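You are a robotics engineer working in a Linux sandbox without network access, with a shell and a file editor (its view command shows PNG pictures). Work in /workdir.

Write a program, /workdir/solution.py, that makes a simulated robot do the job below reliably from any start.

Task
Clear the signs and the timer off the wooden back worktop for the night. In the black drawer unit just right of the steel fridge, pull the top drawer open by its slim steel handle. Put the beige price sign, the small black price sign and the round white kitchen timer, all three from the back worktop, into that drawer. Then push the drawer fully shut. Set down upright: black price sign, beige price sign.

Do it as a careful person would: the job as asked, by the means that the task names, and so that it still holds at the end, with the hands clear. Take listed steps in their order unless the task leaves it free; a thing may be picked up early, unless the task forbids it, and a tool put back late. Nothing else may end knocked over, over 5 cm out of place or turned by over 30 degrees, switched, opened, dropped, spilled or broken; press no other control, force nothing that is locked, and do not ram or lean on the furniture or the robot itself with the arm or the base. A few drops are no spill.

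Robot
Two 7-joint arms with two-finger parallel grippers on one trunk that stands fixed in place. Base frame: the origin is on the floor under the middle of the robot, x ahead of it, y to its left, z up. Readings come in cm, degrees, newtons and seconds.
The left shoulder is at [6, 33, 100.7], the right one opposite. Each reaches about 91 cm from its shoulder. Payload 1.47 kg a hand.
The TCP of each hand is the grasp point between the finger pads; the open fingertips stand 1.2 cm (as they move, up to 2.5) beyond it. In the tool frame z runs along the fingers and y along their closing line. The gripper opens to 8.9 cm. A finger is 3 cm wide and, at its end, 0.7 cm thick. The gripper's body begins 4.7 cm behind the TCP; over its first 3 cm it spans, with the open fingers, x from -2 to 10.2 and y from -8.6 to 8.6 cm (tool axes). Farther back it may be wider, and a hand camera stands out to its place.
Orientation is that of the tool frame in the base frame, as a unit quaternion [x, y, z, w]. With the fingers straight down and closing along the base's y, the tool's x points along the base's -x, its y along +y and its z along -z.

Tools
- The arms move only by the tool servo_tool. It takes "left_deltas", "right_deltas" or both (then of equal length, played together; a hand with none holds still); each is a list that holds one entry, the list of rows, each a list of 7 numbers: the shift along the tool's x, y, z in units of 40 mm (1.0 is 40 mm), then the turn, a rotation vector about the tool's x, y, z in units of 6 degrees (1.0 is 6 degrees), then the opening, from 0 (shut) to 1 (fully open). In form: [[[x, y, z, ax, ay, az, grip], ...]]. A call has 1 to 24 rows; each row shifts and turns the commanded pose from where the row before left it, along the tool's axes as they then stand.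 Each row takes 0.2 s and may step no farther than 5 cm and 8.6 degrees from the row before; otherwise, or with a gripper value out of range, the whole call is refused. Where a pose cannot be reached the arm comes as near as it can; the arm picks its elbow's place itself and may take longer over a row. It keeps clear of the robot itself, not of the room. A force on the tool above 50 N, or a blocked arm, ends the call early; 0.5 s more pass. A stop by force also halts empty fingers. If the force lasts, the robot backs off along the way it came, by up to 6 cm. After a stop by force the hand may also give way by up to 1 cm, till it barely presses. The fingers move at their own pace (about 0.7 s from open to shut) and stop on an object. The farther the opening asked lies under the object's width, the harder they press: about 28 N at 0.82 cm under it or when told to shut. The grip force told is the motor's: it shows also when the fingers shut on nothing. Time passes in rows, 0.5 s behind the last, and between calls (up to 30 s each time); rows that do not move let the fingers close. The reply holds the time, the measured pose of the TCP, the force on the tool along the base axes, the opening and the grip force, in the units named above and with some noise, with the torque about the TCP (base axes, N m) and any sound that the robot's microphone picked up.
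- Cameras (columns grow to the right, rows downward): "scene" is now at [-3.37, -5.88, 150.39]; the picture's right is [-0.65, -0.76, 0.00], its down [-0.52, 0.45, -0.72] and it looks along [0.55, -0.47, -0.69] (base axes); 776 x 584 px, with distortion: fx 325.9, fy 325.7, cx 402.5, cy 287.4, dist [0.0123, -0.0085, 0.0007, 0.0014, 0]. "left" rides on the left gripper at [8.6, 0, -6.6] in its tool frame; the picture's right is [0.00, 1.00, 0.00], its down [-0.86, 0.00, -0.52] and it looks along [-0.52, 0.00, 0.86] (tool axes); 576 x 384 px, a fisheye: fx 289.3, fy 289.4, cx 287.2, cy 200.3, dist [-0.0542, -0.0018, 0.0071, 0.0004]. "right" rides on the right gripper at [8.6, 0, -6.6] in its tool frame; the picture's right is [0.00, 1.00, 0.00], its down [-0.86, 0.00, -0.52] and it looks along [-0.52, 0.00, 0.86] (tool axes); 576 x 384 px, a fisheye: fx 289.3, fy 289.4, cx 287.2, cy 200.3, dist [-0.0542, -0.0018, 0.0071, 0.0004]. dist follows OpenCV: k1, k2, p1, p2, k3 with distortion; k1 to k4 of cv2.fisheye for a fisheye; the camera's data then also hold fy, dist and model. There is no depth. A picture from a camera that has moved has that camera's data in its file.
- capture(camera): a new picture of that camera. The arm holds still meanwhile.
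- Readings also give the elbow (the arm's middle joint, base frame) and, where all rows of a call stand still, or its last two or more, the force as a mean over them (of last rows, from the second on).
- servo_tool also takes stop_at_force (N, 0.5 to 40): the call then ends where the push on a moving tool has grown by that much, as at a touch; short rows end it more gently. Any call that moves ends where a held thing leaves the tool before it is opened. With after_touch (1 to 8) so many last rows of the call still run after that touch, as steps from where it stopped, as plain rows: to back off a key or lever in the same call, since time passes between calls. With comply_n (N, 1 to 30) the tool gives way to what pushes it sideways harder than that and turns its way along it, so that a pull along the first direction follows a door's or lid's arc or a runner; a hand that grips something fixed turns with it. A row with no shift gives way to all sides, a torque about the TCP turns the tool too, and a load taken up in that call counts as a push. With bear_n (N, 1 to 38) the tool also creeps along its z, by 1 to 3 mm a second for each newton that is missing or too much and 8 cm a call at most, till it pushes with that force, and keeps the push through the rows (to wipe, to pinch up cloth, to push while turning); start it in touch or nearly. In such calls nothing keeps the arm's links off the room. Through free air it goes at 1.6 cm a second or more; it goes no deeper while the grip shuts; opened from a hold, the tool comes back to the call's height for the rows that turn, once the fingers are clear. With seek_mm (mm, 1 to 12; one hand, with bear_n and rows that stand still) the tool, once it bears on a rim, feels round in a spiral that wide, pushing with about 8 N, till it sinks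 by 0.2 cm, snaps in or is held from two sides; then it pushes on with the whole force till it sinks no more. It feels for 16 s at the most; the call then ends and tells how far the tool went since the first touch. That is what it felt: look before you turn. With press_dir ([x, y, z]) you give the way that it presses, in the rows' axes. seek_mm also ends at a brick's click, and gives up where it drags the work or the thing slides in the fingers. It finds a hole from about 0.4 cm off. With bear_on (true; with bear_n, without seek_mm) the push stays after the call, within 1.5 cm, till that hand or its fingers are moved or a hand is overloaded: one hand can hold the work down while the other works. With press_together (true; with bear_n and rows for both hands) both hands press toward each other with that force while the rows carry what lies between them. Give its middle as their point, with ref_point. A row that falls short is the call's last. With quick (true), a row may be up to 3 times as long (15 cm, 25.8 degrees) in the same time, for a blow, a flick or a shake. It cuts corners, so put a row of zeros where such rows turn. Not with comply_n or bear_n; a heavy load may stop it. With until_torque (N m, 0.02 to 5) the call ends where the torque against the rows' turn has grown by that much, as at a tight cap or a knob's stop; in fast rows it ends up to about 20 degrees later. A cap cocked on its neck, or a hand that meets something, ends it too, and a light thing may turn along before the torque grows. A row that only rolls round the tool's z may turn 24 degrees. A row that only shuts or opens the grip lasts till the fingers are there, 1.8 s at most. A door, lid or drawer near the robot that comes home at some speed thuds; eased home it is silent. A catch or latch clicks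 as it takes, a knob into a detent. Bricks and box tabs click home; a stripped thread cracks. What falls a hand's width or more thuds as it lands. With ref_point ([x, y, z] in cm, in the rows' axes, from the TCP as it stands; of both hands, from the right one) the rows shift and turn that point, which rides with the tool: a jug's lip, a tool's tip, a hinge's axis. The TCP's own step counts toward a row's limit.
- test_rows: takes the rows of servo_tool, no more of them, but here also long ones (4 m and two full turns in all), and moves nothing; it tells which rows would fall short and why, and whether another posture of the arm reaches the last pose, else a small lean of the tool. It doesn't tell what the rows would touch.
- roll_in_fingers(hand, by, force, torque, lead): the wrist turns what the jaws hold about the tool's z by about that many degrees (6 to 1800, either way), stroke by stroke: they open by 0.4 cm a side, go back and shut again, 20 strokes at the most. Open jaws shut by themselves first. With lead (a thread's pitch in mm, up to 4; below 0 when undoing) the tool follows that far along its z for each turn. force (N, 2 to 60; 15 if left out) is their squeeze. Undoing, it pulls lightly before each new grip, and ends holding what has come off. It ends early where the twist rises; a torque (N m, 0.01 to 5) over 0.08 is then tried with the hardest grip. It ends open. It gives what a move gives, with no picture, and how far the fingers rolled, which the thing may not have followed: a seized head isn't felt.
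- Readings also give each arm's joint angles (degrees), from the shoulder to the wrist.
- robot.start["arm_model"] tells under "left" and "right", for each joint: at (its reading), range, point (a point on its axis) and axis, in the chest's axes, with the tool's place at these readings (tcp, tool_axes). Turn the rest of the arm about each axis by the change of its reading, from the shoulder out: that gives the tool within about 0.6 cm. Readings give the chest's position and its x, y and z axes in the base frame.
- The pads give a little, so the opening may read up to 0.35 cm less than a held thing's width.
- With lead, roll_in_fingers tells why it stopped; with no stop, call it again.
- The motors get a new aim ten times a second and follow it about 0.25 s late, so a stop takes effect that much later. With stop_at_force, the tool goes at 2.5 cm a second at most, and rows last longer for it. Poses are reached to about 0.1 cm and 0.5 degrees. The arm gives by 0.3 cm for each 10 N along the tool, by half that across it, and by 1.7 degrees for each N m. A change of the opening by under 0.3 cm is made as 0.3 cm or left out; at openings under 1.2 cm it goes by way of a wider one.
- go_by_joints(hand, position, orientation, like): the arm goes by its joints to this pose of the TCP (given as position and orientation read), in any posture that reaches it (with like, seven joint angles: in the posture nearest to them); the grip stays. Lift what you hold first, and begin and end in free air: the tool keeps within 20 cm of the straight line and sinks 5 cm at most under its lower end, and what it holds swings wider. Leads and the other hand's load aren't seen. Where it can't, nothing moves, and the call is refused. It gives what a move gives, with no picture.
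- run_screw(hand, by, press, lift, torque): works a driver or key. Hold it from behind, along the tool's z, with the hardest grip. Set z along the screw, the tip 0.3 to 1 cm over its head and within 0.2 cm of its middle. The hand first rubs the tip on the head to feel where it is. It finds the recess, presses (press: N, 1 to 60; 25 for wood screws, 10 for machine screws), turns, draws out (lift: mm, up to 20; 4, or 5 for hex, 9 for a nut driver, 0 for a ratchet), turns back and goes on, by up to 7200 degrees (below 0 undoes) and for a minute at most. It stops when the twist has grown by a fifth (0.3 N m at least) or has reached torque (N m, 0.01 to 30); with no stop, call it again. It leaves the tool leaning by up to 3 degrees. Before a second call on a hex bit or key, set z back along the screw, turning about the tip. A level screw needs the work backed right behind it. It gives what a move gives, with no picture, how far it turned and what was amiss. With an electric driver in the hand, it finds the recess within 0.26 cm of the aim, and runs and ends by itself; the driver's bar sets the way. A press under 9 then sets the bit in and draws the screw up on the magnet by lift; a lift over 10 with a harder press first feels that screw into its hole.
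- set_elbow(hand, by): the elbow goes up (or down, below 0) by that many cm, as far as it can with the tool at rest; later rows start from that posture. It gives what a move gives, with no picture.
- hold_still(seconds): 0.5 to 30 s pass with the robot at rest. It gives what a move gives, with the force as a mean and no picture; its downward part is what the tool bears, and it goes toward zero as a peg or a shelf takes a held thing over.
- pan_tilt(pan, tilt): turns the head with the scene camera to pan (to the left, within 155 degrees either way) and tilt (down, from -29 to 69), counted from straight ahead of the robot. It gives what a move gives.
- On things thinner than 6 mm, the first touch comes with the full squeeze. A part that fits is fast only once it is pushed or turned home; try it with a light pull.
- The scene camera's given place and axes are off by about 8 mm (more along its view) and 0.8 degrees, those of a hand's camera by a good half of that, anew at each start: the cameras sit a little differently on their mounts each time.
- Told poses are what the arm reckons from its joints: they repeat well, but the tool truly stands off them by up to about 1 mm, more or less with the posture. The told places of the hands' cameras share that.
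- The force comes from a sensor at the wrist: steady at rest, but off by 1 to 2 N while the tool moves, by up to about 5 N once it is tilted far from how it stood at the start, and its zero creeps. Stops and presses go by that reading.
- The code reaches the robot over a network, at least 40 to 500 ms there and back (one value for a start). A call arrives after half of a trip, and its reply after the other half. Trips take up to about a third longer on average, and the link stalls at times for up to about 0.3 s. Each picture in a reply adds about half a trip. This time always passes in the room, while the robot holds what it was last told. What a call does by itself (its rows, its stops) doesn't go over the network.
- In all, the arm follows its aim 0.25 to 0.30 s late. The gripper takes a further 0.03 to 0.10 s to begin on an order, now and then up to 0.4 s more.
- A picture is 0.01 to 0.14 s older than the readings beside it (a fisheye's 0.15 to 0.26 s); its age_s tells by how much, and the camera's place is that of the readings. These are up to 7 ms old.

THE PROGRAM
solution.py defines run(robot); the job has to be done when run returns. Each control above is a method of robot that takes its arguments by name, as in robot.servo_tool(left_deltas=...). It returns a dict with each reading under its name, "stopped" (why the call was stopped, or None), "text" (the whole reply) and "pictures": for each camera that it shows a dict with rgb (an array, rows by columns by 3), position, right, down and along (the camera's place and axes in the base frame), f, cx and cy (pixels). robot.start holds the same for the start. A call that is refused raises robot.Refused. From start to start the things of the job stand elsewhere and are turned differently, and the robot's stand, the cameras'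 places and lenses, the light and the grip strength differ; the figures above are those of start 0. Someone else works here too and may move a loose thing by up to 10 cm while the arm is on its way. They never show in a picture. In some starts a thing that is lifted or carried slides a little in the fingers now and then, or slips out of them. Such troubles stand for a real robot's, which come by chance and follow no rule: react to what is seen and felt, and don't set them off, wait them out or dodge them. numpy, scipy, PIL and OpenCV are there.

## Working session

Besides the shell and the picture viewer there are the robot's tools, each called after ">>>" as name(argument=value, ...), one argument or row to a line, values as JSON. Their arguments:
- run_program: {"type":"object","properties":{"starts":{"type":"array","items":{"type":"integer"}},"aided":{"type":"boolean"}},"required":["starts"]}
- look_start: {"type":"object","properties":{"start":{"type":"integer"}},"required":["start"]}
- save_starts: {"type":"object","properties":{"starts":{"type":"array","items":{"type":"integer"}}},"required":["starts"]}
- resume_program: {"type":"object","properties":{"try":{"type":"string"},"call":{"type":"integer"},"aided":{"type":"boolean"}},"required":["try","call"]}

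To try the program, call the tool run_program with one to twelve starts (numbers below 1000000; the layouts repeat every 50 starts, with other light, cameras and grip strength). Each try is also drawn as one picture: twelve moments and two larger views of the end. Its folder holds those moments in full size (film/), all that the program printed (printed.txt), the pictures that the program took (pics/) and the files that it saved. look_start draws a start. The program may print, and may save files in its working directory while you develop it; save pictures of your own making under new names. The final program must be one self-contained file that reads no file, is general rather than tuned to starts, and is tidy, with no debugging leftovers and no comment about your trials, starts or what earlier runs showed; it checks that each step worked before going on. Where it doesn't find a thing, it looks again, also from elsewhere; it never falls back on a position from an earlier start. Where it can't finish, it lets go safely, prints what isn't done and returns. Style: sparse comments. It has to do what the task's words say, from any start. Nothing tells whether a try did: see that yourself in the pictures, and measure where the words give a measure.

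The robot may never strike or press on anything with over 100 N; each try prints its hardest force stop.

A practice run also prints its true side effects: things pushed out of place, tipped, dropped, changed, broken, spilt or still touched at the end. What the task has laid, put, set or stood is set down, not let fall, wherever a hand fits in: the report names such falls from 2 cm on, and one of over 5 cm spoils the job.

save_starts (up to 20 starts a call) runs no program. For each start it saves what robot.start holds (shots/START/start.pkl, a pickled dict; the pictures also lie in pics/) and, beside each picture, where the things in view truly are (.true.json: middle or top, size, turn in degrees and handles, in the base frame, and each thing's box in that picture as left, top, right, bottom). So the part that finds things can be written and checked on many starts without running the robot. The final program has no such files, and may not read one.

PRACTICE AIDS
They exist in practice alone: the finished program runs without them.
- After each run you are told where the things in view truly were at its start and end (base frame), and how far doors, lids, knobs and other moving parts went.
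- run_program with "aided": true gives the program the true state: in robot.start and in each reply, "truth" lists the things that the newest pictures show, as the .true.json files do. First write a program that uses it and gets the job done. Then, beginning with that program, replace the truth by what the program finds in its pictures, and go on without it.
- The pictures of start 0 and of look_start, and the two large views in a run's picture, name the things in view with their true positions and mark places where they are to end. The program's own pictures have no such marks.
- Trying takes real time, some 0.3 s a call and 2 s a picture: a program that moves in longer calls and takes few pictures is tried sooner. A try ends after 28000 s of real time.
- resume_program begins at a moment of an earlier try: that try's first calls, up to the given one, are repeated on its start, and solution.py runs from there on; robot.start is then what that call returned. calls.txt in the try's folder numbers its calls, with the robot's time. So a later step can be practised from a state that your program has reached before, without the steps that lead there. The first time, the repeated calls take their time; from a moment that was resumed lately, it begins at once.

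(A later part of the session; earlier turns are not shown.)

```bash
cd /workdir; cat src/f_job.py
```

```text
class Job(Watcher):
    def __init__(self, robot):
        super().__init__(robot)
        self.reserved = []
        self.staged = {name: [] for name in STOWING_ORDER}
        self.alarms = dict.fromkeys(STOWING_ORDER, 0)
        self.tips = self.shoves = self.turns = 0
        self.stowed, self.settled, self.parted = set(), set(), set()

    def slide(self, goal):
        """Take the drawer by its handle to `goal`, in as many strokes as the arms need."""
        body = self.body
        for _ in range(7):
            if abs(self.out - goal) < max(0.6, (goal - 16) / 5):
                return
            rooms = {hand: self.room(hand) + self.others() for hand in HANDS}
            for hand, way, path, end in plan_stroke(self.arms, self.out, goal, rooms):
                if self.go(hand, path[0], HANDLE_OPENING):
                    break
            else:
                raise Failure('no arm reaches the handle')
            if body.move(hand, way[0]) and body.move(hand, way[2], stop_at_force=10) and 0.7 < body.grip(hand, 0) < 1.5:
                self.stroke(hand, way[2], end)
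            body.grip(hand, HANDLE_OPENING)
            body.move(hand, body.tool(hand) @ shift(z=-7))
            self.measure_drawer()
        raise Failure('the drawer does not go where it should')

    def stroke(self, hand, start, end):
        """Gently, so that what stands in the drawer stays standing; the last of the way home goes by force."""
        body, travel = self.body, self.out - (end or min(self.out, 1.0))
        ease = (1 - np.cos(np.linspace(0, np.pi, 24)[1:])) / 2
        if body.move(hand, shift(ease * travel) @ start) and not end:
            body.press(hand, (1, 0, 0), 14 if travel > 1.5 else 32, 3.0)
        self.set_out(self.out - (body.tool(hand) - start)[0, 3])

    def plan(self, name, detour, avoid=()):
        """The best grasp and carry: straight into the drawer, or first to a handier place."""
        T, others, bases = self.things[name], self.others(name), supports(self.out)
        rooms = {hand: self.room(hand) + drawer_solids(self.out) for hand in HANDS}
        targets = ((drawer_spots(name, self.out, avoid), 0),
                   (worktop_spots(name, self.arms, self.staged[name]), detour))
        best, least = None, np.inf
        kinds = TIMER_PINCHES if name == TIMER else SIGN_PINCHES
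        for *kind, floor in kinds if attitude_of(name, T)[0] == UPRIGHT else kinds[:1]:
            if least < floor:
                break
            found = []
            for hand, arm in self.arms.items():
                pinches = timer_pinches(T, *kind) if name == TIMER else sign_pinches(name, T, *kind, arm)
                found += grasps(arm, hand, name, pinches, rooms[hand], bases, others)
            for grasp in distinct(name, found, 8):
                for spots, extra in targets:
                    if grasp.cost + extra + 1.2 < least:
                        carry = plan_carry(self.arms[grasp.hand], grasp.path[-1], name, grasp.seat, grasp.hold,
                                           spots, rooms[grasp.hand], bases, others)
                        if carry and grasp.cost + 0.6 * carry.cost + extra < least:
                            best, least = (grasp, carry), grasp.cost + 0.6 * carry.cost + extra
        return best

    def reserve(self):
        """Keep the signs away from where the wide open hand is to leave the timer."""
        place, balls = self.things[TIMER], gripper_balls(RELEASES[TIMER])
        for detour in (5, 15, 25):
            plan = self.plan(TIMER, detour)
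            if not plan:
                break
            self.things[TIMER] = plan[1].end
            if in_drawer(plan[1].end):
                self.reserved = thing_solids(TIMER, plan[1].end) + [
                    Solid((0, 0, 0, 0, -r, 15), pose(c), r) for c, r in zip(apply(plan[1].way[-1], balls[:, :3]), balls[:, 3])]
                break
        self.things[TIMER] = place

    def holds(self, hand, name):
        return abs(self.body.width(hand) - GRIP_WIDTHS[name]) < (0.5 if name == TIMER else 0.2)

    def pick(self, name, grasp):
        body, hand = self.body, grasp.hand
        if not self.go(hand, grasp.path[0], grasp.opening):
            return False
        ready = body.move(hand, grasp.way[:3], step=1.5) and body.arrived(hand, grasp.way[2])
        if not ready or self.alarms[name] < 3 and not self.undisturbed(name, hand):
            self.alarms[name] += ready
            body.move(hand, grasp.way[1::-1], step=1.5)
            return False
        if body.move(hand, grasp.way[-1], stop_at_force=8):
            if grasp.spans[0] > 1 and name != TIMER:
                spans = np.maximum(np.minimum(grasp.spans, grasp.opening), 1.3)
                body.move(hand, grasp.closing[[0, 0, 0, 1, 2, 3, 4, 5, 6]], step=0.3,
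                          openings=np.concatenate([np.linspace(grasp.opening, spans[0], 4)[1:], spans[1:]]))
            body.grip(hand, 0)
            if self.holds(hand, name):
                return True
            body.grip(hand, grasp.opening)
        body.move(hand, grasp.way[-2::-1], step=1.5)
        return False

    def carry(self, name, grasp, way):
        """Bring the held thing to the end of the way, or back if that is barred, and set it down."""
        body, hand, end = self.body, grasp.hand, way[-1]
        if not (body.move(hand, way[1:5], step=1.5) and self.holds(hand, name)
                and body.move(hand, way[5:-4], step=1.8) and body.arrived(hand, way[-5])):
            body.grip(hand, 0)
            here, end = np.linalg.norm((way - body.tool(hand))[1:, :3, 3], axis=1).argmin(), way[0]
            if self.holds(hand, name):
                body.move(hand, way[1:][here::-1], step=1.5)
        zero = body.force(hand)
        if self.holds(hand, name) and (body.tool(hand) - end)[2, 3] > 3.5:
            body.move(hand, shift(z=3) @ end, stop_at_force=5)
        kept = self.set_down(hand, RELEASES[name], zero)
        x, y, _, yaw = placement(body.tool(hand) @ inverse(grasp.hold))[:4]
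        self.things[name] = level((x, y, yaw), WORKTOP if x > 0 else DRAWER_FLOOR)
        self.settled.discard(name)
        if x > 0:
            self.staged[name].append(self.things[name])
        elif kept:
            self.settled.add(name)
        body.move(hand, shift(z=np.clip(WORKTOP + 3 - body.tool(hand)[2, 3], 7.5, 13)) @ body.tool(hand), step=1.5)

    def set_down(self, hand, opening, zero):
        """Lower what the hand holds till it rests, and let go; False if the hand is empty."""
        body = self.body
        for _ in range(5):
            if body.width(hand) < 0.1 or body.press(hand, BELOW, 4, 3.0, zero) > 2:
                break
        kept = body.width(hand) > 0.1
        if kept:
            body.grip(hand, opening)
        return kept

    def bear_on(self, touch, force):
        """Set the shut fingertips on the thing; gives the force sensor's zero, or None if they miss it."""
        body, hand = self.body, touch.hand
        if not self.go(hand, touch.path[0], 0):
            return None
        if body.move(hand, touch.way[0]) and body.move(hand, touch.way[1], stop_at_force=6):
            zero = body.force(hand)
            for _ in range(4):
                push = body.press(hand, BELOW, force, 3.0, zero)
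                if (touch.way[2] - body.tool(hand))[2, 3] > 1.6:
                    break
                if push > force / 2:
                    return zero
        body.move(hand, touch.way[0])
        return None

    def surroundings(self, name):
        """What each hand has to keep clear of while it slides the thing, and places to slide it to."""
        inside = in_drawer(self.things[name])
        near = drawer_solids(self.out) + self.others(name) + [Solid(WORKTOP_SLAB)] * inside
        x, y = grid(np.arange(11 - self.out, -3, 2.0) if inside else np.arange(7, 24, 3.0), np.arange(-14, 15, 3.5))
        return {hand: self.room(hand) + near for hand in HANDS}, stack(x, y, DRAWER_FLOOR if inside else WORKTOP)

    def stand_up(self, name):
        """One step toward getting a fallen sign back onto its foot; False if there is none to try."""
        attitude, frame = attitude_of(name, self.things[name])
        rooms, places = self.surroundings(name)
        righting, shoves = plan_righting(self.arms, name, attitude, frame, rooms), []
        if not righting or righting.cost > 7 or self.tips > 2:
            if self.widen(name):
                return True
            shoves = list(islice(plan_shoves(self.arms, name, attitude, frame, rooms, places), 1 + self.shoves % 4))
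        if shoves:
            self.shove(name, *shoves[-1])
        elif not (righting and self.tip(name, righting)) and attitude == ON_FACE:
            self.things[name] = turned_round(name, self.things[name])
            self.turns += 1
        return bool(shoves or righting or attitude == ON_FACE and self.turns % 2)

    def shove(self, name, touch, force):
        body, hand, move = self.body, touch.hand, pose((touch.way[3] - touch.way[2])[:3, 3])
        self.tips, self.shoves = 0, self.shoves + 1
        if force:
            zero = self.bear_on(touch, force)
            if zero is None:
                return
            body.move(hand, move @ body.tool(hand), step=0.5, **body.bearing(hand, BELOW, force, zero))
        elif self.go(hand, touch.path[0], 0):
            body.move(hand, touch.way[:4], stop_at_force=4)
        else:
            return
        body.move(hand, shift(z=11) @ body.tool(hand))
        self.things[name] = move @ self.things[name]

    def tip(self, name, touch):
        """Draw the sign's crest along till it sinks; False if the fingers find no crest."""
        attitude, frame = attitude_of(name, self.things[name])
        body, hand, depth, force = self.body, touch.hand, STANDS[name][2], RIGHTING_FORCE[attitude]
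        zero = self.bear_on(touch, force)
        if zero is None:
            return False
        self.tips += 1
        top = body.tool(hand)[2, 3]
        for _ in range(round(3 * depth) + 3):
            ahead = pose(-0.5 * frame[:3, 1]) @ body.tool(hand)
            if not body.move(hand, ahead, step=0.1, **body.bearing(hand, BELOW, force, zero)):
                break
            if top - body.tool(hand)[2, 3] > SINK[attitude] * depth:
                self.things[name] = standing(name, attitude, frame)
                break
        body.move(hand, pose((0, 0, 10) - frame[:3, 1]) @ body.tool(hand), step=0.5)
        return True

    def widen(self, name):
        """Bring a thing in the drawer away from the worktop; False if it is far enough or the drawer goes no farther."""
        T = self.things[name]
        if not in_drawer(T) or middle(name, T)[0] < -9 or self.widest - self.out < 3:
            return False
        goal, self.widest = self.widest, self.out
        self.slide(goal)
        return True

    def drag(self, name):
        """Draw the timer out of a corner; False if that is no use."""
        touch = name == TIMER and self.shoves < 3 and plan_drag(self.arms, self.things[name], *self.surroundings(name))
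        if touch:
            self.shove(name, touch, 4)
        return bool(touch)

    def make_room(self, name):
        """Move a near neighbour to another place in the drawer; False if there is none to move."""
        zone = Solid((0, 0, 0, 0, -5, 5), pose(middle(name, self.things[name])), 11)
        depths = {other: ball_clearance(thing_balls(other), self.things[other][None], [zone])[0] for other in self.stowed}
        for other in sorted(depths, key=depths.get):
            if depths[other] < 0 and (name, other) not in self.parted:
                self.parted.add((name, other))
                self.look_at(other)
                plan = self.plan(other, np.inf, [zone])
                if plan and self.pick(other, plan[0]):
                    self.carry(other, plan[0], plan[1].way)
                    return True
        return False

    def bring_in(self, name, detour):
        """Take the thing to the drawer or to a handier place; False if no hand can take it."""
        plan = self.plan(name, detour, self.reserved * (name != TIMER))
        if plan and self.pick(name, plan[0]):
            self.carry(name, plan[0], plan[1].way)
        return bool(plan)

    def put_away(self, name):
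        """Look, and do the next thing that it needs, till it is seen upright in the drawer; gives the steps taken.

        What has come there by a fall is taken up and set down anew.
        """
        self.tips = self.shoves = self.turns = 0
        for step in range(18):
            self.look_at(name)
            attitude, _ = attitude_of(name, self.things[name])
            stands = attitude == UPRIGHT and in_drawer(self.things[name])
            if stands and (name in self.settled or step > 12):
                return step
            if attitude in (ON_BACK, ON_FACE):
                tried = self.stand_up(name)
            else:
                tried = self.bring_in(name, np.inf if stands or len(self.staged[name]) > 5 else 5 + 10 * step)
            if not (tried or self.widen(name) or self.drag(name) or self.make_room(name)):
                if stands:
                    return step
                raise Failure(f'no hand gets at the {name}')
        raise Failure(f'the {name} does not come to stand in the drawer')

    def work(self):
        self.survey()
        self.slide(min(self.widest, 29))
        self.reserve()
        todo, rounds = list(STOWING_ORDER), 0
        while todo and rounds < 9:
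            name, rounds, steps = todo.pop(0), rounds + 1, 1
            self.stowed.discard(name)
            try:
                steps = self.put_away(name)
                self.stowed.add(name)
            except Failure as failure:
                print(f'Left for now: {failure}.')
            # Work on one thing may have upset or freed the others.
            todo += [other for other in STOWING_ORDER if steps and other != name and other not in todo]
        self.slide(0)
        for hand in HANDS:
            self.park(hand)

    def let_go(self):
        for hand in HANDS:
            if self.body.opening[hand] == 0:
                self.set_down(hand, min(self.body.width(hand) + 2.5, OPEN), self.body.force(hand))
                self.body.move(hand, self.body.tool(hand) @ shift(z=-7))


def run(robot):
    job, undone = Job(robot), []
    try:
        job.work()
    except Exception as error:
        print(f'Stopped: {error}.')
        undone.append('shutting the drawer')
        job.let_go()
    undone[:0] = [f'putting away the {name}' for name in STOWING_ORDER if name not in job.stowed]
    print('Not done: ' + ', '.join(undone) + '.' if undone else 'Done.')
```

```bash
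cd /workdir; cat src/a_geom.py
```

```text
"""Put the two price signs and the kitchen timer into the top drawer and shut it.

Lengths are in cm, angles in degrees, poses are 4x4 matrices (often in batches).
The work is done in the counter's frame, which is found in the pictures: its origin
is on the floor under the worktop's front edge, level with the middle of the drawer
unit; x points to the wall, y to the left, z up.
"""
import copy
from collections import namedtuple
from itertools import islice

import cv2
import numpy as np
from scipy.spatial import cKDTree
from scipy.spatial.transform import Rotation

HANDS = ('left', 'right')
OTHER = {'left': 'right', 'right': 'left'}
TIMER, BLACK, BEIGE, MUG, JUG = 'timer', 'black sign', 'beige sign', 'mug', 'jug'
STOWING_ORDER = (BEIGE, BLACK, TIMER)
WORKTOP, DRAWER_FLOOR, HANDLE_HEIGHT = 91.0, 76.8, 80.5
OPEN = 8.9
FINGERTIP = 2.47
BELOW = np.array([0, 0, -1.0])
# Clear L-shaped stands: width, length of the leaning plate, depth of the foot, lean.
STANDS = {BEIGE: (12.0, 8.25, 4.0, 12.0), BLACK: (7.8, 5.9, 2.55, 16.0)}
UPRIGHT, ON_BACK, ON_FACE, ON_LEFT, ON_RIGHT = SIGN_ATTITUDES = 'upright', 'back', 'face', 'left', 'right'
ATTITUDES = {BEIGE: SIGN_ATTITUDES, BLACK: SIGN_ATTITUDES, TIMER: (UPRIGHT, ON_LEFT), MUG: (UPRIGHT,), JUG: (UPRIGHT,)}
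TIMER_RADIUS, TIMER_HEIGHT = 3.1, 6.3
GRIP_WIDTHS = {BEIGE: 0.3, BLACK: 0.3, TIMER: 6.2}
OPENINGS = {BEIGE: (3.0, 4.6, 6.8, OPEN), BLACK: (3.0, 4.6, 6.8, OPEN), TIMER: (OPEN,)}
RELEASES = {BEIGE: 3.6, BLACK: 3.6, TIMER: 8.4}
HANDLE_OPENING = 3.4
# Twists and rocks that a pinch may give a sign, and the least that such a plan costs.
SIGN_PINCHES = [((0,), (0,), 0), ((-30, -15, 0, 15, 30), (-24, -12, 0, 12, 24), 5),
                ((-45, -30, -15, 0, 15, 30, 45), (-48, -36, 36, 46, 56, 64), 9)]
# The same for the timer: how far the hand stays back from its axis, and how high it aims.
TIMER_PINCHES = [((0, 0.6, 1.2), (2.3, 2.8, 3.3), 0), ((1.2,), (3.3,), 5), ((0.7,), (3.3,), 9)]

# Furniture, as x, y and z ranges.
WORKTOP_SLAB = (0, 60, -77, 250, 87.5, WORKTOP)
CLUTTER = (0, 42, -38, 41, WORKTOP, 101.5)
TOWEL = (29, 60, -2, 24, WORKTOP, 92)
ON_WORKTOP = [
    (5.5, 60, -74, -38, 91, 103),       # oven base
    (1, 60, -74, -37.5, 103, 166),      # oven
    (-4, 1, -73, -38, 132.5, 136.5),    # oven handle
    (4, 60, 41, 130, 91, 147),          # espresso machine
    (-4, 4, 58, 130, 104, 135),         # its levers
    (34, 60, 24, 41, 91, 126),          # milk carton and grinder
    (41.3, 49, -17.2, -6.8, 91, 106),   # sugar
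]
FURNITURE = ON_WORKTOP + [
    (4, 60, -77, 250, 0, 87.5),         # cabinets
    (0, 60, -77, 250, 87.5, 88.5),      # worktop's overhang
    (-1, 4, -11, 11, 0, 68),            # lower drawer handles
    (-1, 4, 24.5, 250, 0, 87.5),        # fridge
    (-1, 4, -77, -62, 0, 87.5),         # cupboard handle
    (41, 60, -29, 15, 114, 146),        # shelf and vase
    (58, 70, -77, 250, 91, 220),        # wall
    (0, 60, -77, 52, 164, 220),         # hood
    (-200, 60, -200, -110, 0, 200),     # display case
    (-200, -112, -200, 250, 0, 200),    # front counter
]
# The robot's plate, mast and head, in its base frame.
PLATE = (-13, 16.5, -46, 46, 66, 74.5)
MAST = [(-13.5, -6.5, -3.5, 3.5, 74, 146), (-16, 2, -9, 9, 141, 160)]

# Capsules round the right arm at zero angles, from the shoulder: link, two ends, radius.
ARM_CAPSULES = [
    (0, (0, 0, -22), (0, 0, -12), 6.0), (1, (0, -4, 0), (0, 4, 0), 5.4), (1, (0, -1, -7), (0, -1, -7), 5.2),
    (2, (0, 8, 0), (0, 7, 9), 5.2), (2, (0, 2, 11), (0, 0, 20), 5.0),
    (3, (2, 1, 24), (5.2, 3, 29.3), 4.9), (3, (5.2, -2.5, 29.3), (5.2, -2.5, 29.3), 4.9),
    (4, (5.2, -7.5, 29.3), (-2.5, -6.5, 37), 4.6), (4, (-2.5, -1, 39), (-2.5, 0, 49), 4.9),
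    (5, (-2.5, -3, 53), (-2.5, -6.3, 57), 3.5), (5, (-2.5, -6.3, 60), (-2.5, -6, 63.5), 4.0),
    (6, (-2.5, -2, 63.5), (-2.5, 2.5, 63.5), 4.3), (6, (-6, 1, 64), (-6.5, 0, 67.5), 4.4),
    (6, (-10.1, 0, 63), (-10.1, 0, 69), 4.3),
]
# Balls round the gripper's body and camera, in the tool frame: x, y, z, radius.
PALM_BALLS = [(x, y, -6.5, 2.3) for x in (-0.7, 0.7) for y in (-3.2, 0, 3.2)] + [
    (0, -2.2, -9.5, 3.3), (0, 2.2, -9.5, 3.3), (0, -1.4, -13, 3.8), (0, 1.4, -13, 3.8), (0, 0, -17, 4.1),
    (0, -4.8, -16.4, 1.2), (0, 4.8, -16.4, 1.2), (-4.2, 0, -10, 2.5), (6, 0, -10.6, 1.3), (9, 0, -8.2, 2.4)]
# Balls along a finger: x, y outward from the pad, z from the tip, radius.
FINGER_BALLS = [(x, r, z, r) for z, r in ((-0.4, 0.4), (-1.3, 0.55)) for x in (-1.1, 0, 1.1)] + [
    (x, r, z, r) for z, r in ((-2.4, 0.7), (-3.5, 0.8)) for x in (-0.8, 0.8)] + [
    (0, 1.5, -4.9, 1.3), (0, 2.6, -5.6, 1.4)]
FINGER_MARGIN, PALM_MARGIN, ARM_MARGIN = 0.3, 0.7, 1.6
JOINT_LOW = np.array([-170, -85, -150, 27, -168, -82, -170.0])
JOINT_HIGH = np.array([170, 110, 150, 160, 168, 150, 170.0])
JOINT_LEVER = np.radians([70, 70, 40, 50, 25, 27, 12])


class Failure(Exception):
    pass


def unit(v):
    return v / np.maximum(np.linalg.norm(v, axis=-1, keepdims=True), 1e-9)


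def angle_between(directions, other):
    return np.degrees(np.arccos(np.clip(directions @ other, -1, 1)))


def grid(*axes):
    return [a.ravel() for a in np.meshgrid(*axes, indexing='ij')]


def stack(*parts):
    return np.stack(np.broadcast_arrays(*parts), -1).astype(float)


def pose(p=(0, 0, 0), R=np.eye(3)):
    p, R = np.asarray(p, float), np.asarray(R, float)
    T = np.zeros(np.broadcast_shapes(p.shape[:-1], R.shape[:-2]) + (4, 4))
    T[..., :3, :3], T[..., :3, 3], T[..., 3, 3] = R, p, 1
    return T


def shift(x=0, y=0, z=0):
    return pose(stack(x, y, z))


def turn(axis, degrees):
    i = 'xyz'.index(axis)
    j, k = (i + 1) % 3, (i + 2) % 3
    a = np.radians(degrees)
    T = pose(np.zeros(np.shape(a) + (3,)))
    T[..., j, j] = T[..., k, k] = np.cos(a)
    T[..., k, j], T[..., j, k] = np.sin(a), -np.sin(a)
    return T


def level(rows, z=0):
    """Poses from rows of x, y and yaw."""
    rows = np.asarray(rows, float)
    return shift(rows[..., 0], rows[..., 1], z) @ turn('z', rows[..., 2])


def inverse(T):
    R = np.swapaxes(T[..., :3, :3], -1, -2)
    return pose(-(R @ T[..., :3, 3:])[..., 0], R)


def apply(T, points):
    return np.asarray(points) @ np.swapaxes(T[..., :3, :3], -1, -2) + T[..., None, :3, 3]


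def rotation_vector(T):
    return Rotation.from_matrix(T[..., :3, :3]).as_rotvec(degrees=True)


def apart(A, B):
    """Distance and angle between two poses."""
    D = inverse(A) @ B
    return np.linalg.norm(D[:3, 3]), np.linalg.norm(rotation_vector(D))


DOWN = turn('y', 180)
HAND_CAMERA = pose((8.6, 0, -6.6)) @ turn('y', -31.1) @ turn('z', 90)


class Solid:
    """A box, grown by `rim` in its own x and y; a cylinder is a grown line."""

    def __init__(self, ranges, frame=np.eye(4), rim=0.0):
        low, high = np.reshape(ranges, (3, 2)).T
        self.frame = frame @ pose((low + high) / 2)
        self.half, self.rim = (high - low) / 2, rim
        reach = np.abs(self.frame[:3, :3]) @ (self.half + (rim, rim, 0))
        self.low, self.high = self.frame[:3, 3] - reach, self.frame[:3, 3] + reach

    def distance(self, points):
        d = np.abs((points - self.frame[:3, 3]) @ self.frame[:3, :3]) - self.half
        side = np.hypot(np.maximum(d[..., 0], 0), np.maximum(d[..., 1], 0)) - self.rim
        side += np.minimum(np.maximum(d[..., 0], d[..., 1]), 0)
        outside = np.hypot(np.maximum(side, 0), np.maximum(d[..., 2], 0))
        return outside + np.minimum(np.maximum(side, d[..., 2]), 0)


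def gaps(centres, radii, solids, enough=3.0):
    """For each set of balls, its distance from each solid."""
    gap = np.full((len(centres), len(solids) + 1), enough)
    if len(centres):
        low = centres.min(0) - radii[:, None] - enough
        high = centres.max(0) + radii[:, None] + enough
        for i, solid in enumerate(solids):
            near = np.all((low < solid.high) & (high > solid.low), 1)
            if near.any():
                gap[:, i] = np.minimum((solid.distance(centres[:, near]) - radii[near]).min(1), enough)
    return gap


def drawer_solids(out):
    frame = shift(-out)
    return [Solid(r, frame) for r in [
        (4, 5.8, -24, 24, 69, 87.5), (5.8, 6.9, -21.2, 21.2, 74, 84.4),
        (5.8, 50, 20, 21.2, 74, 84.4), (5.8, 50, -21.2, -20, 74, 84.4),
        (-0.6, 0.6, -10, 10, 79.9, 81.1), (0, 4, 7.5, 8.5, 80, 81), (0, 4, -8.5, -7.5, 80, 81)]]


def supports(out):
    return [Solid(WORKTOP_SLAB), Solid((5.8, 50, -21, 21, 74, DRAWER_FLOOR), shift(-out))]


def in_drawer(T):
    return bool(T[2, 3] < WORKTOP - 5)


def thing_solids(name, T):
    """A sign's frame is at the middle of its plate's lower edge, y to the back."""
    if name in STANDS:
        width, length, depth, lean = STANDS[name]
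        return [Solid((-width / 2, width / 2, -0.25, 0.25, 0, length), T @ turn('x', -lean)),
                Solid((-width / 2, width / 2, 0, depth, 0, 0.3), T)]
    if name == TIMER:
        return [Solid((0, 0, 0, 0, 0, TIMER_HEIGHT), T, TIMER_RADIUS)]
    return [Solid((0, 0, 0, 0, 0, 10), T, 4.2), Solid((0, 7, 0, 0, 1, 9.5), T, 1.2)]


def resting(name, attitude):
    """A thing's pose in a level frame; a sign that lies flat has the edge that it tips over on the frame's x axis."""
    if attitude == UPRIGHT:
        return np.eye(4)
    if attitude in (ON_LEFT, ON_RIGHT):
        return shift(z=STANDS[name][0] / 2 if name in STANDS else TIMER_RADIUS) @ turn('y', 90 if attitude == ON_RIGHT else -90)
    _, length, depth, lean = STANDS[name]
    if attitude == ON_FACE:
        return turn('z', 180) @ turn('x', 90 + lean)
    top = apply(turn('x', -lean), [(0, 0, length)])[0]
    return turn('x', -90 - np.degrees(np.arctan2(depth - top[1], top[2]))) @ shift(y=-depth)


def attitude_of(name, T):
    """How the thing lies, and the level frame that it lies in."""
    attitude = max(ATTITUDES[name], key=lambda a: resting(name, a)[2, :3] @ T[2, :3])
    return attitude, T @ inverse(resting(name, attitude))


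def thing_balls(name):
    if name not in STANDS:
        angle, z = grid(np.radians(np.arange(0, 360, 30)), (0.6, 3.1, 5.7))
        return stack(2.55 * np.cos(angle), 2.55 * np.sin(angle), z, 0.6)
    width, length, depth, lean = STANDS[name]
    across = np.linspace(0.3 - width / 2, width / 2 - 0.3, 7)
    x, z = grid(across, np.linspace(0.3, length - 0.3, 4))
    points = np.vstack([apply(turn('x', -lean), stack(x, 0, z)), stack(across, depth - 0.3, 0.3)])
    return np.column_stack([points, np.full(len(points), 0.3)])


def middle(name, T):
    return apply(T, thing_balls(name)[:, :3]).mean(0)


def turned_round(name, T):
    """A sign that lies on its face looks the same end for end."""
    centre = apply(T @ turn('x', -STANDS[name][3]), [(0, 0, STANDS[name][1] / 2)])[0]
    return pose(centre) @ turn('z', 180) @ pose(-centre) @ T


def gripper_balls(width):
    """Balls round the gripper at this opening, their radii with the margin to keep."""
    tip = 1.2 + np.sqrt(5.5 ** 2 - (width / 2 - 0.85) ** 2) - 4.16
    finger = np.array(FINGER_BALLS) + (0, width / 2, tip, FINGER_MARGIN)
    knuckle = (0, 4.0 + 3.1 * width / OPEN, -4.4 - 2.2 * width / OPEN, 1.4 + FINGER_MARGIN)
    side = np.vstack([finger, knuckle])
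    return np.vstack([side, side * (1, -1, 1, 1), np.array(PALM_BALLS) + (0, 0, 0, PALM_MARGIN)])


def ball_clearance(balls, poses, solids):
    flat = poses.reshape(-1, 4, 4)
    return gaps(apply(flat, balls[:, :3]), balls[:, 3], solids).min(1).reshape(poses.shape[:-2])


class Arm:
    def __init__(self, start, hand):
        model = start['arm_model'][hand]
        chest = pose(start['chest position'], np.transpose(start['chest axes']))
        axes = unit(np.array(model['axis']) @ chest[:3, :3].T)
        points = apply(chest, model['point'])
        tool = chest @ pose(model['tcp'], Rotation.from_matrix(np.transpose(model['tool_axes'])).as_matrix())
        for i in reversed(range(7)):
            R = Rotation.from_rotvec(-model['at'][i] * axes[i], degrees=True).as_matrix()
            back = pose(points[i] - R @ points[i], R)
            axes[i + 1:], points[i + 1:], tool = axes[i + 1:] @ R.T, apply(back, points[i + 1:]), back @ tool
        self.axes, self.points, self.zero = axes, points, tool
        self.cross = np.cross(np.eye(3), axes[:, None])
        self.mount = np.eye(4)
        mirror = (1, -1 if hand == 'left' else 1, 1)
        balls = [(link, *(points[0] + p * mirror), radius) for link, a, b, radius in ARM_CAPSULES
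                 for p in np.linspace(a, b, 1 + int(np.ceil(np.linalg.norm(np.subtract(a, b)) / 4.6)))]
        self.link, self.shape = np.array(balls)[:, 0].astype(int), np.array(balls)[:, 1:]
        self.elbow = self.link.searchsorted(3)
        spread = np.random.default_rng(0).normal(size=(60000, 7)) * (60, 35, 35, 45, 55, 50, 130)
        q = spread + (10, 15, 0, 95, 0, 45, 0)
        self.library = q[np.all((q > JOINT_LOW) & (q < JOINT_HIGH), 1)]
        self.index = cKDTree(self.features(self.tool(self.library)))

    @staticmethod
    def features(T):
        return np.concatenate([T[:, :3, 3], 25 * T[:, :3, 2], 14 * T[:, :3, 0]], 1)

    @property
    def shoulder(self):
        return apply(self.mount, self.points[:1])[0]

    def links(self, q):
        q = np.radians(np.atleast_2d(q))[..., None, None]
        R = np.eye(3) + np.sin(q) * self.cross + (1 - np.cos(q)) * (self.cross @ self.cross)
        joints = pose(self.points - (R @ self.points[..., None])[..., 0], R)
        links = [np.broadcast_to(self.mount, (len(q), 4, 4))]
        for i in range(7):
            links.append(links[-1] @ joints[:, i])
        return np.stack(links, 1)

    def tool(self, q):
        return self.links(q)[:, 7] @ self.zero

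    def within_reach(self, T):
        s = apply(inverse(T), self.shoulder[None])[..., 0, :]
        return np.hypot(np.hypot(s[..., 0], s[..., 1]) - 7.6, s[..., 2] + 24.7) < 64.8

    def seeds(self, T, count):
        return self.library[self.index.query(self.features(inverse(self.mount) @ T), count)[1]]

    def solve(self, T, q, steps=25):
        """Damped least squares from q; gives the angles and whether they reach T."""
        q = np.array(q, float)
        error = np.zeros(len(q))
        todo = np.arange(len(q))
        for _ in range(steps):
            if not len(todo):
                break
            links = self.links(q[todo])
            now = links[:, 7] @ self.zero
            spin = rotation_vector(T[todo] @ np.swapaxes(pose(R=now[:, :3, :3]), 1, 2))
            miss = np.concatenate([T[todo, :3, 3] - now[:, :3, 3], 25 * np.radians(spin)], 1)
            error[todo] = np.linalg.norm(miss, axis=1)
            axes = (links[:, 1:, :3, :3] @ self.axes[..., None])[..., 0]
            points = apply(links[:, 1:], self.points[:, None])[:, :, 0]
            J = np.concatenate([np.cross(axes, now[:, None, :3, 3] - points), 25 * axes], 2)
            damping = (0.3 + 3 * error[todo])[:, None, None] * np.eye(6)
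            step = J @ np.linalg.solve(np.swapaxes(J, 1, 2) @ J + damping, miss[..., None])
            q[todo] = np.clip(q[todo] + np.degrees(step[..., 0]), JOINT_LOW - 4, JOINT_HIGH + 4)
            todo = todo[error[todo] > 0.03]
        return q, (error < 0.1) & np.all((q > JOINT_LOW - 3) & (q < JOINT_HIGH + 3), 1)

    def follow(self, ways, q):
        """Joint paths along rows of poses, starting near q, and whether they hold."""
        q, good = self.solve(ways[:, 0], q, 35)
        path = [q]
        for i in range(1, ways.shape[1]):
            q = q.copy()
            q[good], reached = self.solve(ways[good, i], q[good])
            good[good] = reached
            good &= np.abs(q - path[-1]).max(1) < 35
            path.append(q)
        return np.stack(path, 1), good

    def balls(self, q, width):
        links = self.links(q)
        hand = gripper_balls(width)
        arm = apply(links[:, self.link], self.shape[:, None, :3])[:, :, 0]
        centres = np.concatenate([arm, apply(links[:, 7] @ self.zero, hand[:, :3])], 1)
        return centres, np.concatenate([self.shape[:, 3] + ARM_MARGIN, hand[:, 3]])

    def gaps(self, q, width, solids, hand=True):
        """The distance from each solid and, last, from the arm itself."""
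        centres, radii = self.balls(q, width)
        link = np.concatenate([self.link, np.full(len(radii) - len(self.link), 7)])
        moving = (link > 0) & (hand | (link < 7))
        gap = gaps(centres[:, moving], radii[moving], solids)
        big = (link < 7) | (radii > 2.9)
        i, j = np.nonzero((link[None] - link[:, None] >= 3) & (link > 4) & big & big[:, None])
        own = np.linalg.norm(centres[:, i] - centres[:, j], axis=2) - radii[i] - radii[j] + ARM_MARGIN
        gap[:, -1] = np.minimum(gap[:, -1], 4 * own.min(1))
        return gap

    def clearance(self, q, width, solids, hand=True):
        return self.gaps(q, width, solids, hand).min(1)

    def solids(self, q, width):
        centres, radii = self.balls(q, width)
        return [Solid((0, 0, 0, 0, -r, r), pose(c), r) for c, r in zip(centres[0], radii) if r > 0.9]


def joint_distance(a, b):
    return np.linalg.norm((a - b) * JOINT_LEVER, axis=-1)


def awkwardness(q):
    near_limit = np.maximum(12 - np.minimum(q - JOINT_LOW, JOINT_HIGH - q), 0)
    return (np.abs(q[..., 2]) + np.abs(q[..., 4])) / 90 + near_limit.sum(-1) / 8


def tightness(gap, slack=0.0):
    """The cost of passing with this gap; it may be up to `slack` too small, at a high price."""
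    return np.where(gap < -slack, np.inf, 1.5 * np.maximum(1.6 - gap, 0) ** 2 + 10 * np.maximum(-gap, 0))


def route(start, goal, free, rng, rounds=16):
    """A short chain of straight joint moves on which free(q) holds, or None."""
    def open_between(a, b):
        passable = np.ones(len(a), bool)
        for spacing in (25.0, 7.0, 1.8):
            edges = np.nonzero(passable)[0]
            if len(edges):
                counts = np.ceil(joint_distance(a[edges], b[edges]) / spacing).astype(int) + 1
                edge = np.repeat(edges, counts)
                part = np.concatenate([np.arange(1, n + 1) / n for n in counts])[:, None]
                passable[edge[~free(a[edge] + part * (b[edge] - a[edge]))]] = False
        return passable

    def length(chain):
        return joint_distance(np.array(chain[1:]), np.array(chain[:-1])).sum()

    if open_between(start[None], goal[None])[0]:
        return [start, goal]
    trees = [[start]], [[goal]]
    for attempt in range(rounds):
        side = attempt % 2
        own, other = (np.array([chain[-1] for chain in trees[k]]) for k in (side, 1 - side))
        parent = rng.integers(len(own), size=150) * (rng.random(150) < 0.6)
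        noise = rng.normal(size=(150, 7)) * 18 * rng.uniform(0.2, 1.2 + 0.15 * attempt, (150, 1))
        new = own[parent] + rng.uniform(0, 0.6, (150, 7)) * (other[0] - own[parent]) + noise
        new = np.clip(new, JOINT_LOW, JOINT_HIGH)
        keep = np.nonzero(free(new))[0][:50]
        keep = keep[open_between(own[parent[keep]], new[keep])]
        grown = [trees[side][parent[k]] + [new[k]] for k in keep]
        trees[side].extend(grown)
        nearest = joint_distance(new[keep, None], other).argmin(1)
        i, j = np.unique([np.tile(np.arange(len(keep)), 2), np.append(nearest, 0 * nearest)], axis=1)
        chains = [grown[i[k]] + trees[1 - side][j[k]][::-1] for k in np.nonzero(open_between(new[keep[i]], other[j]))[0]]
        if chains:
            return min(chains, key=length)[::1 - 2 * side]
    return None
```

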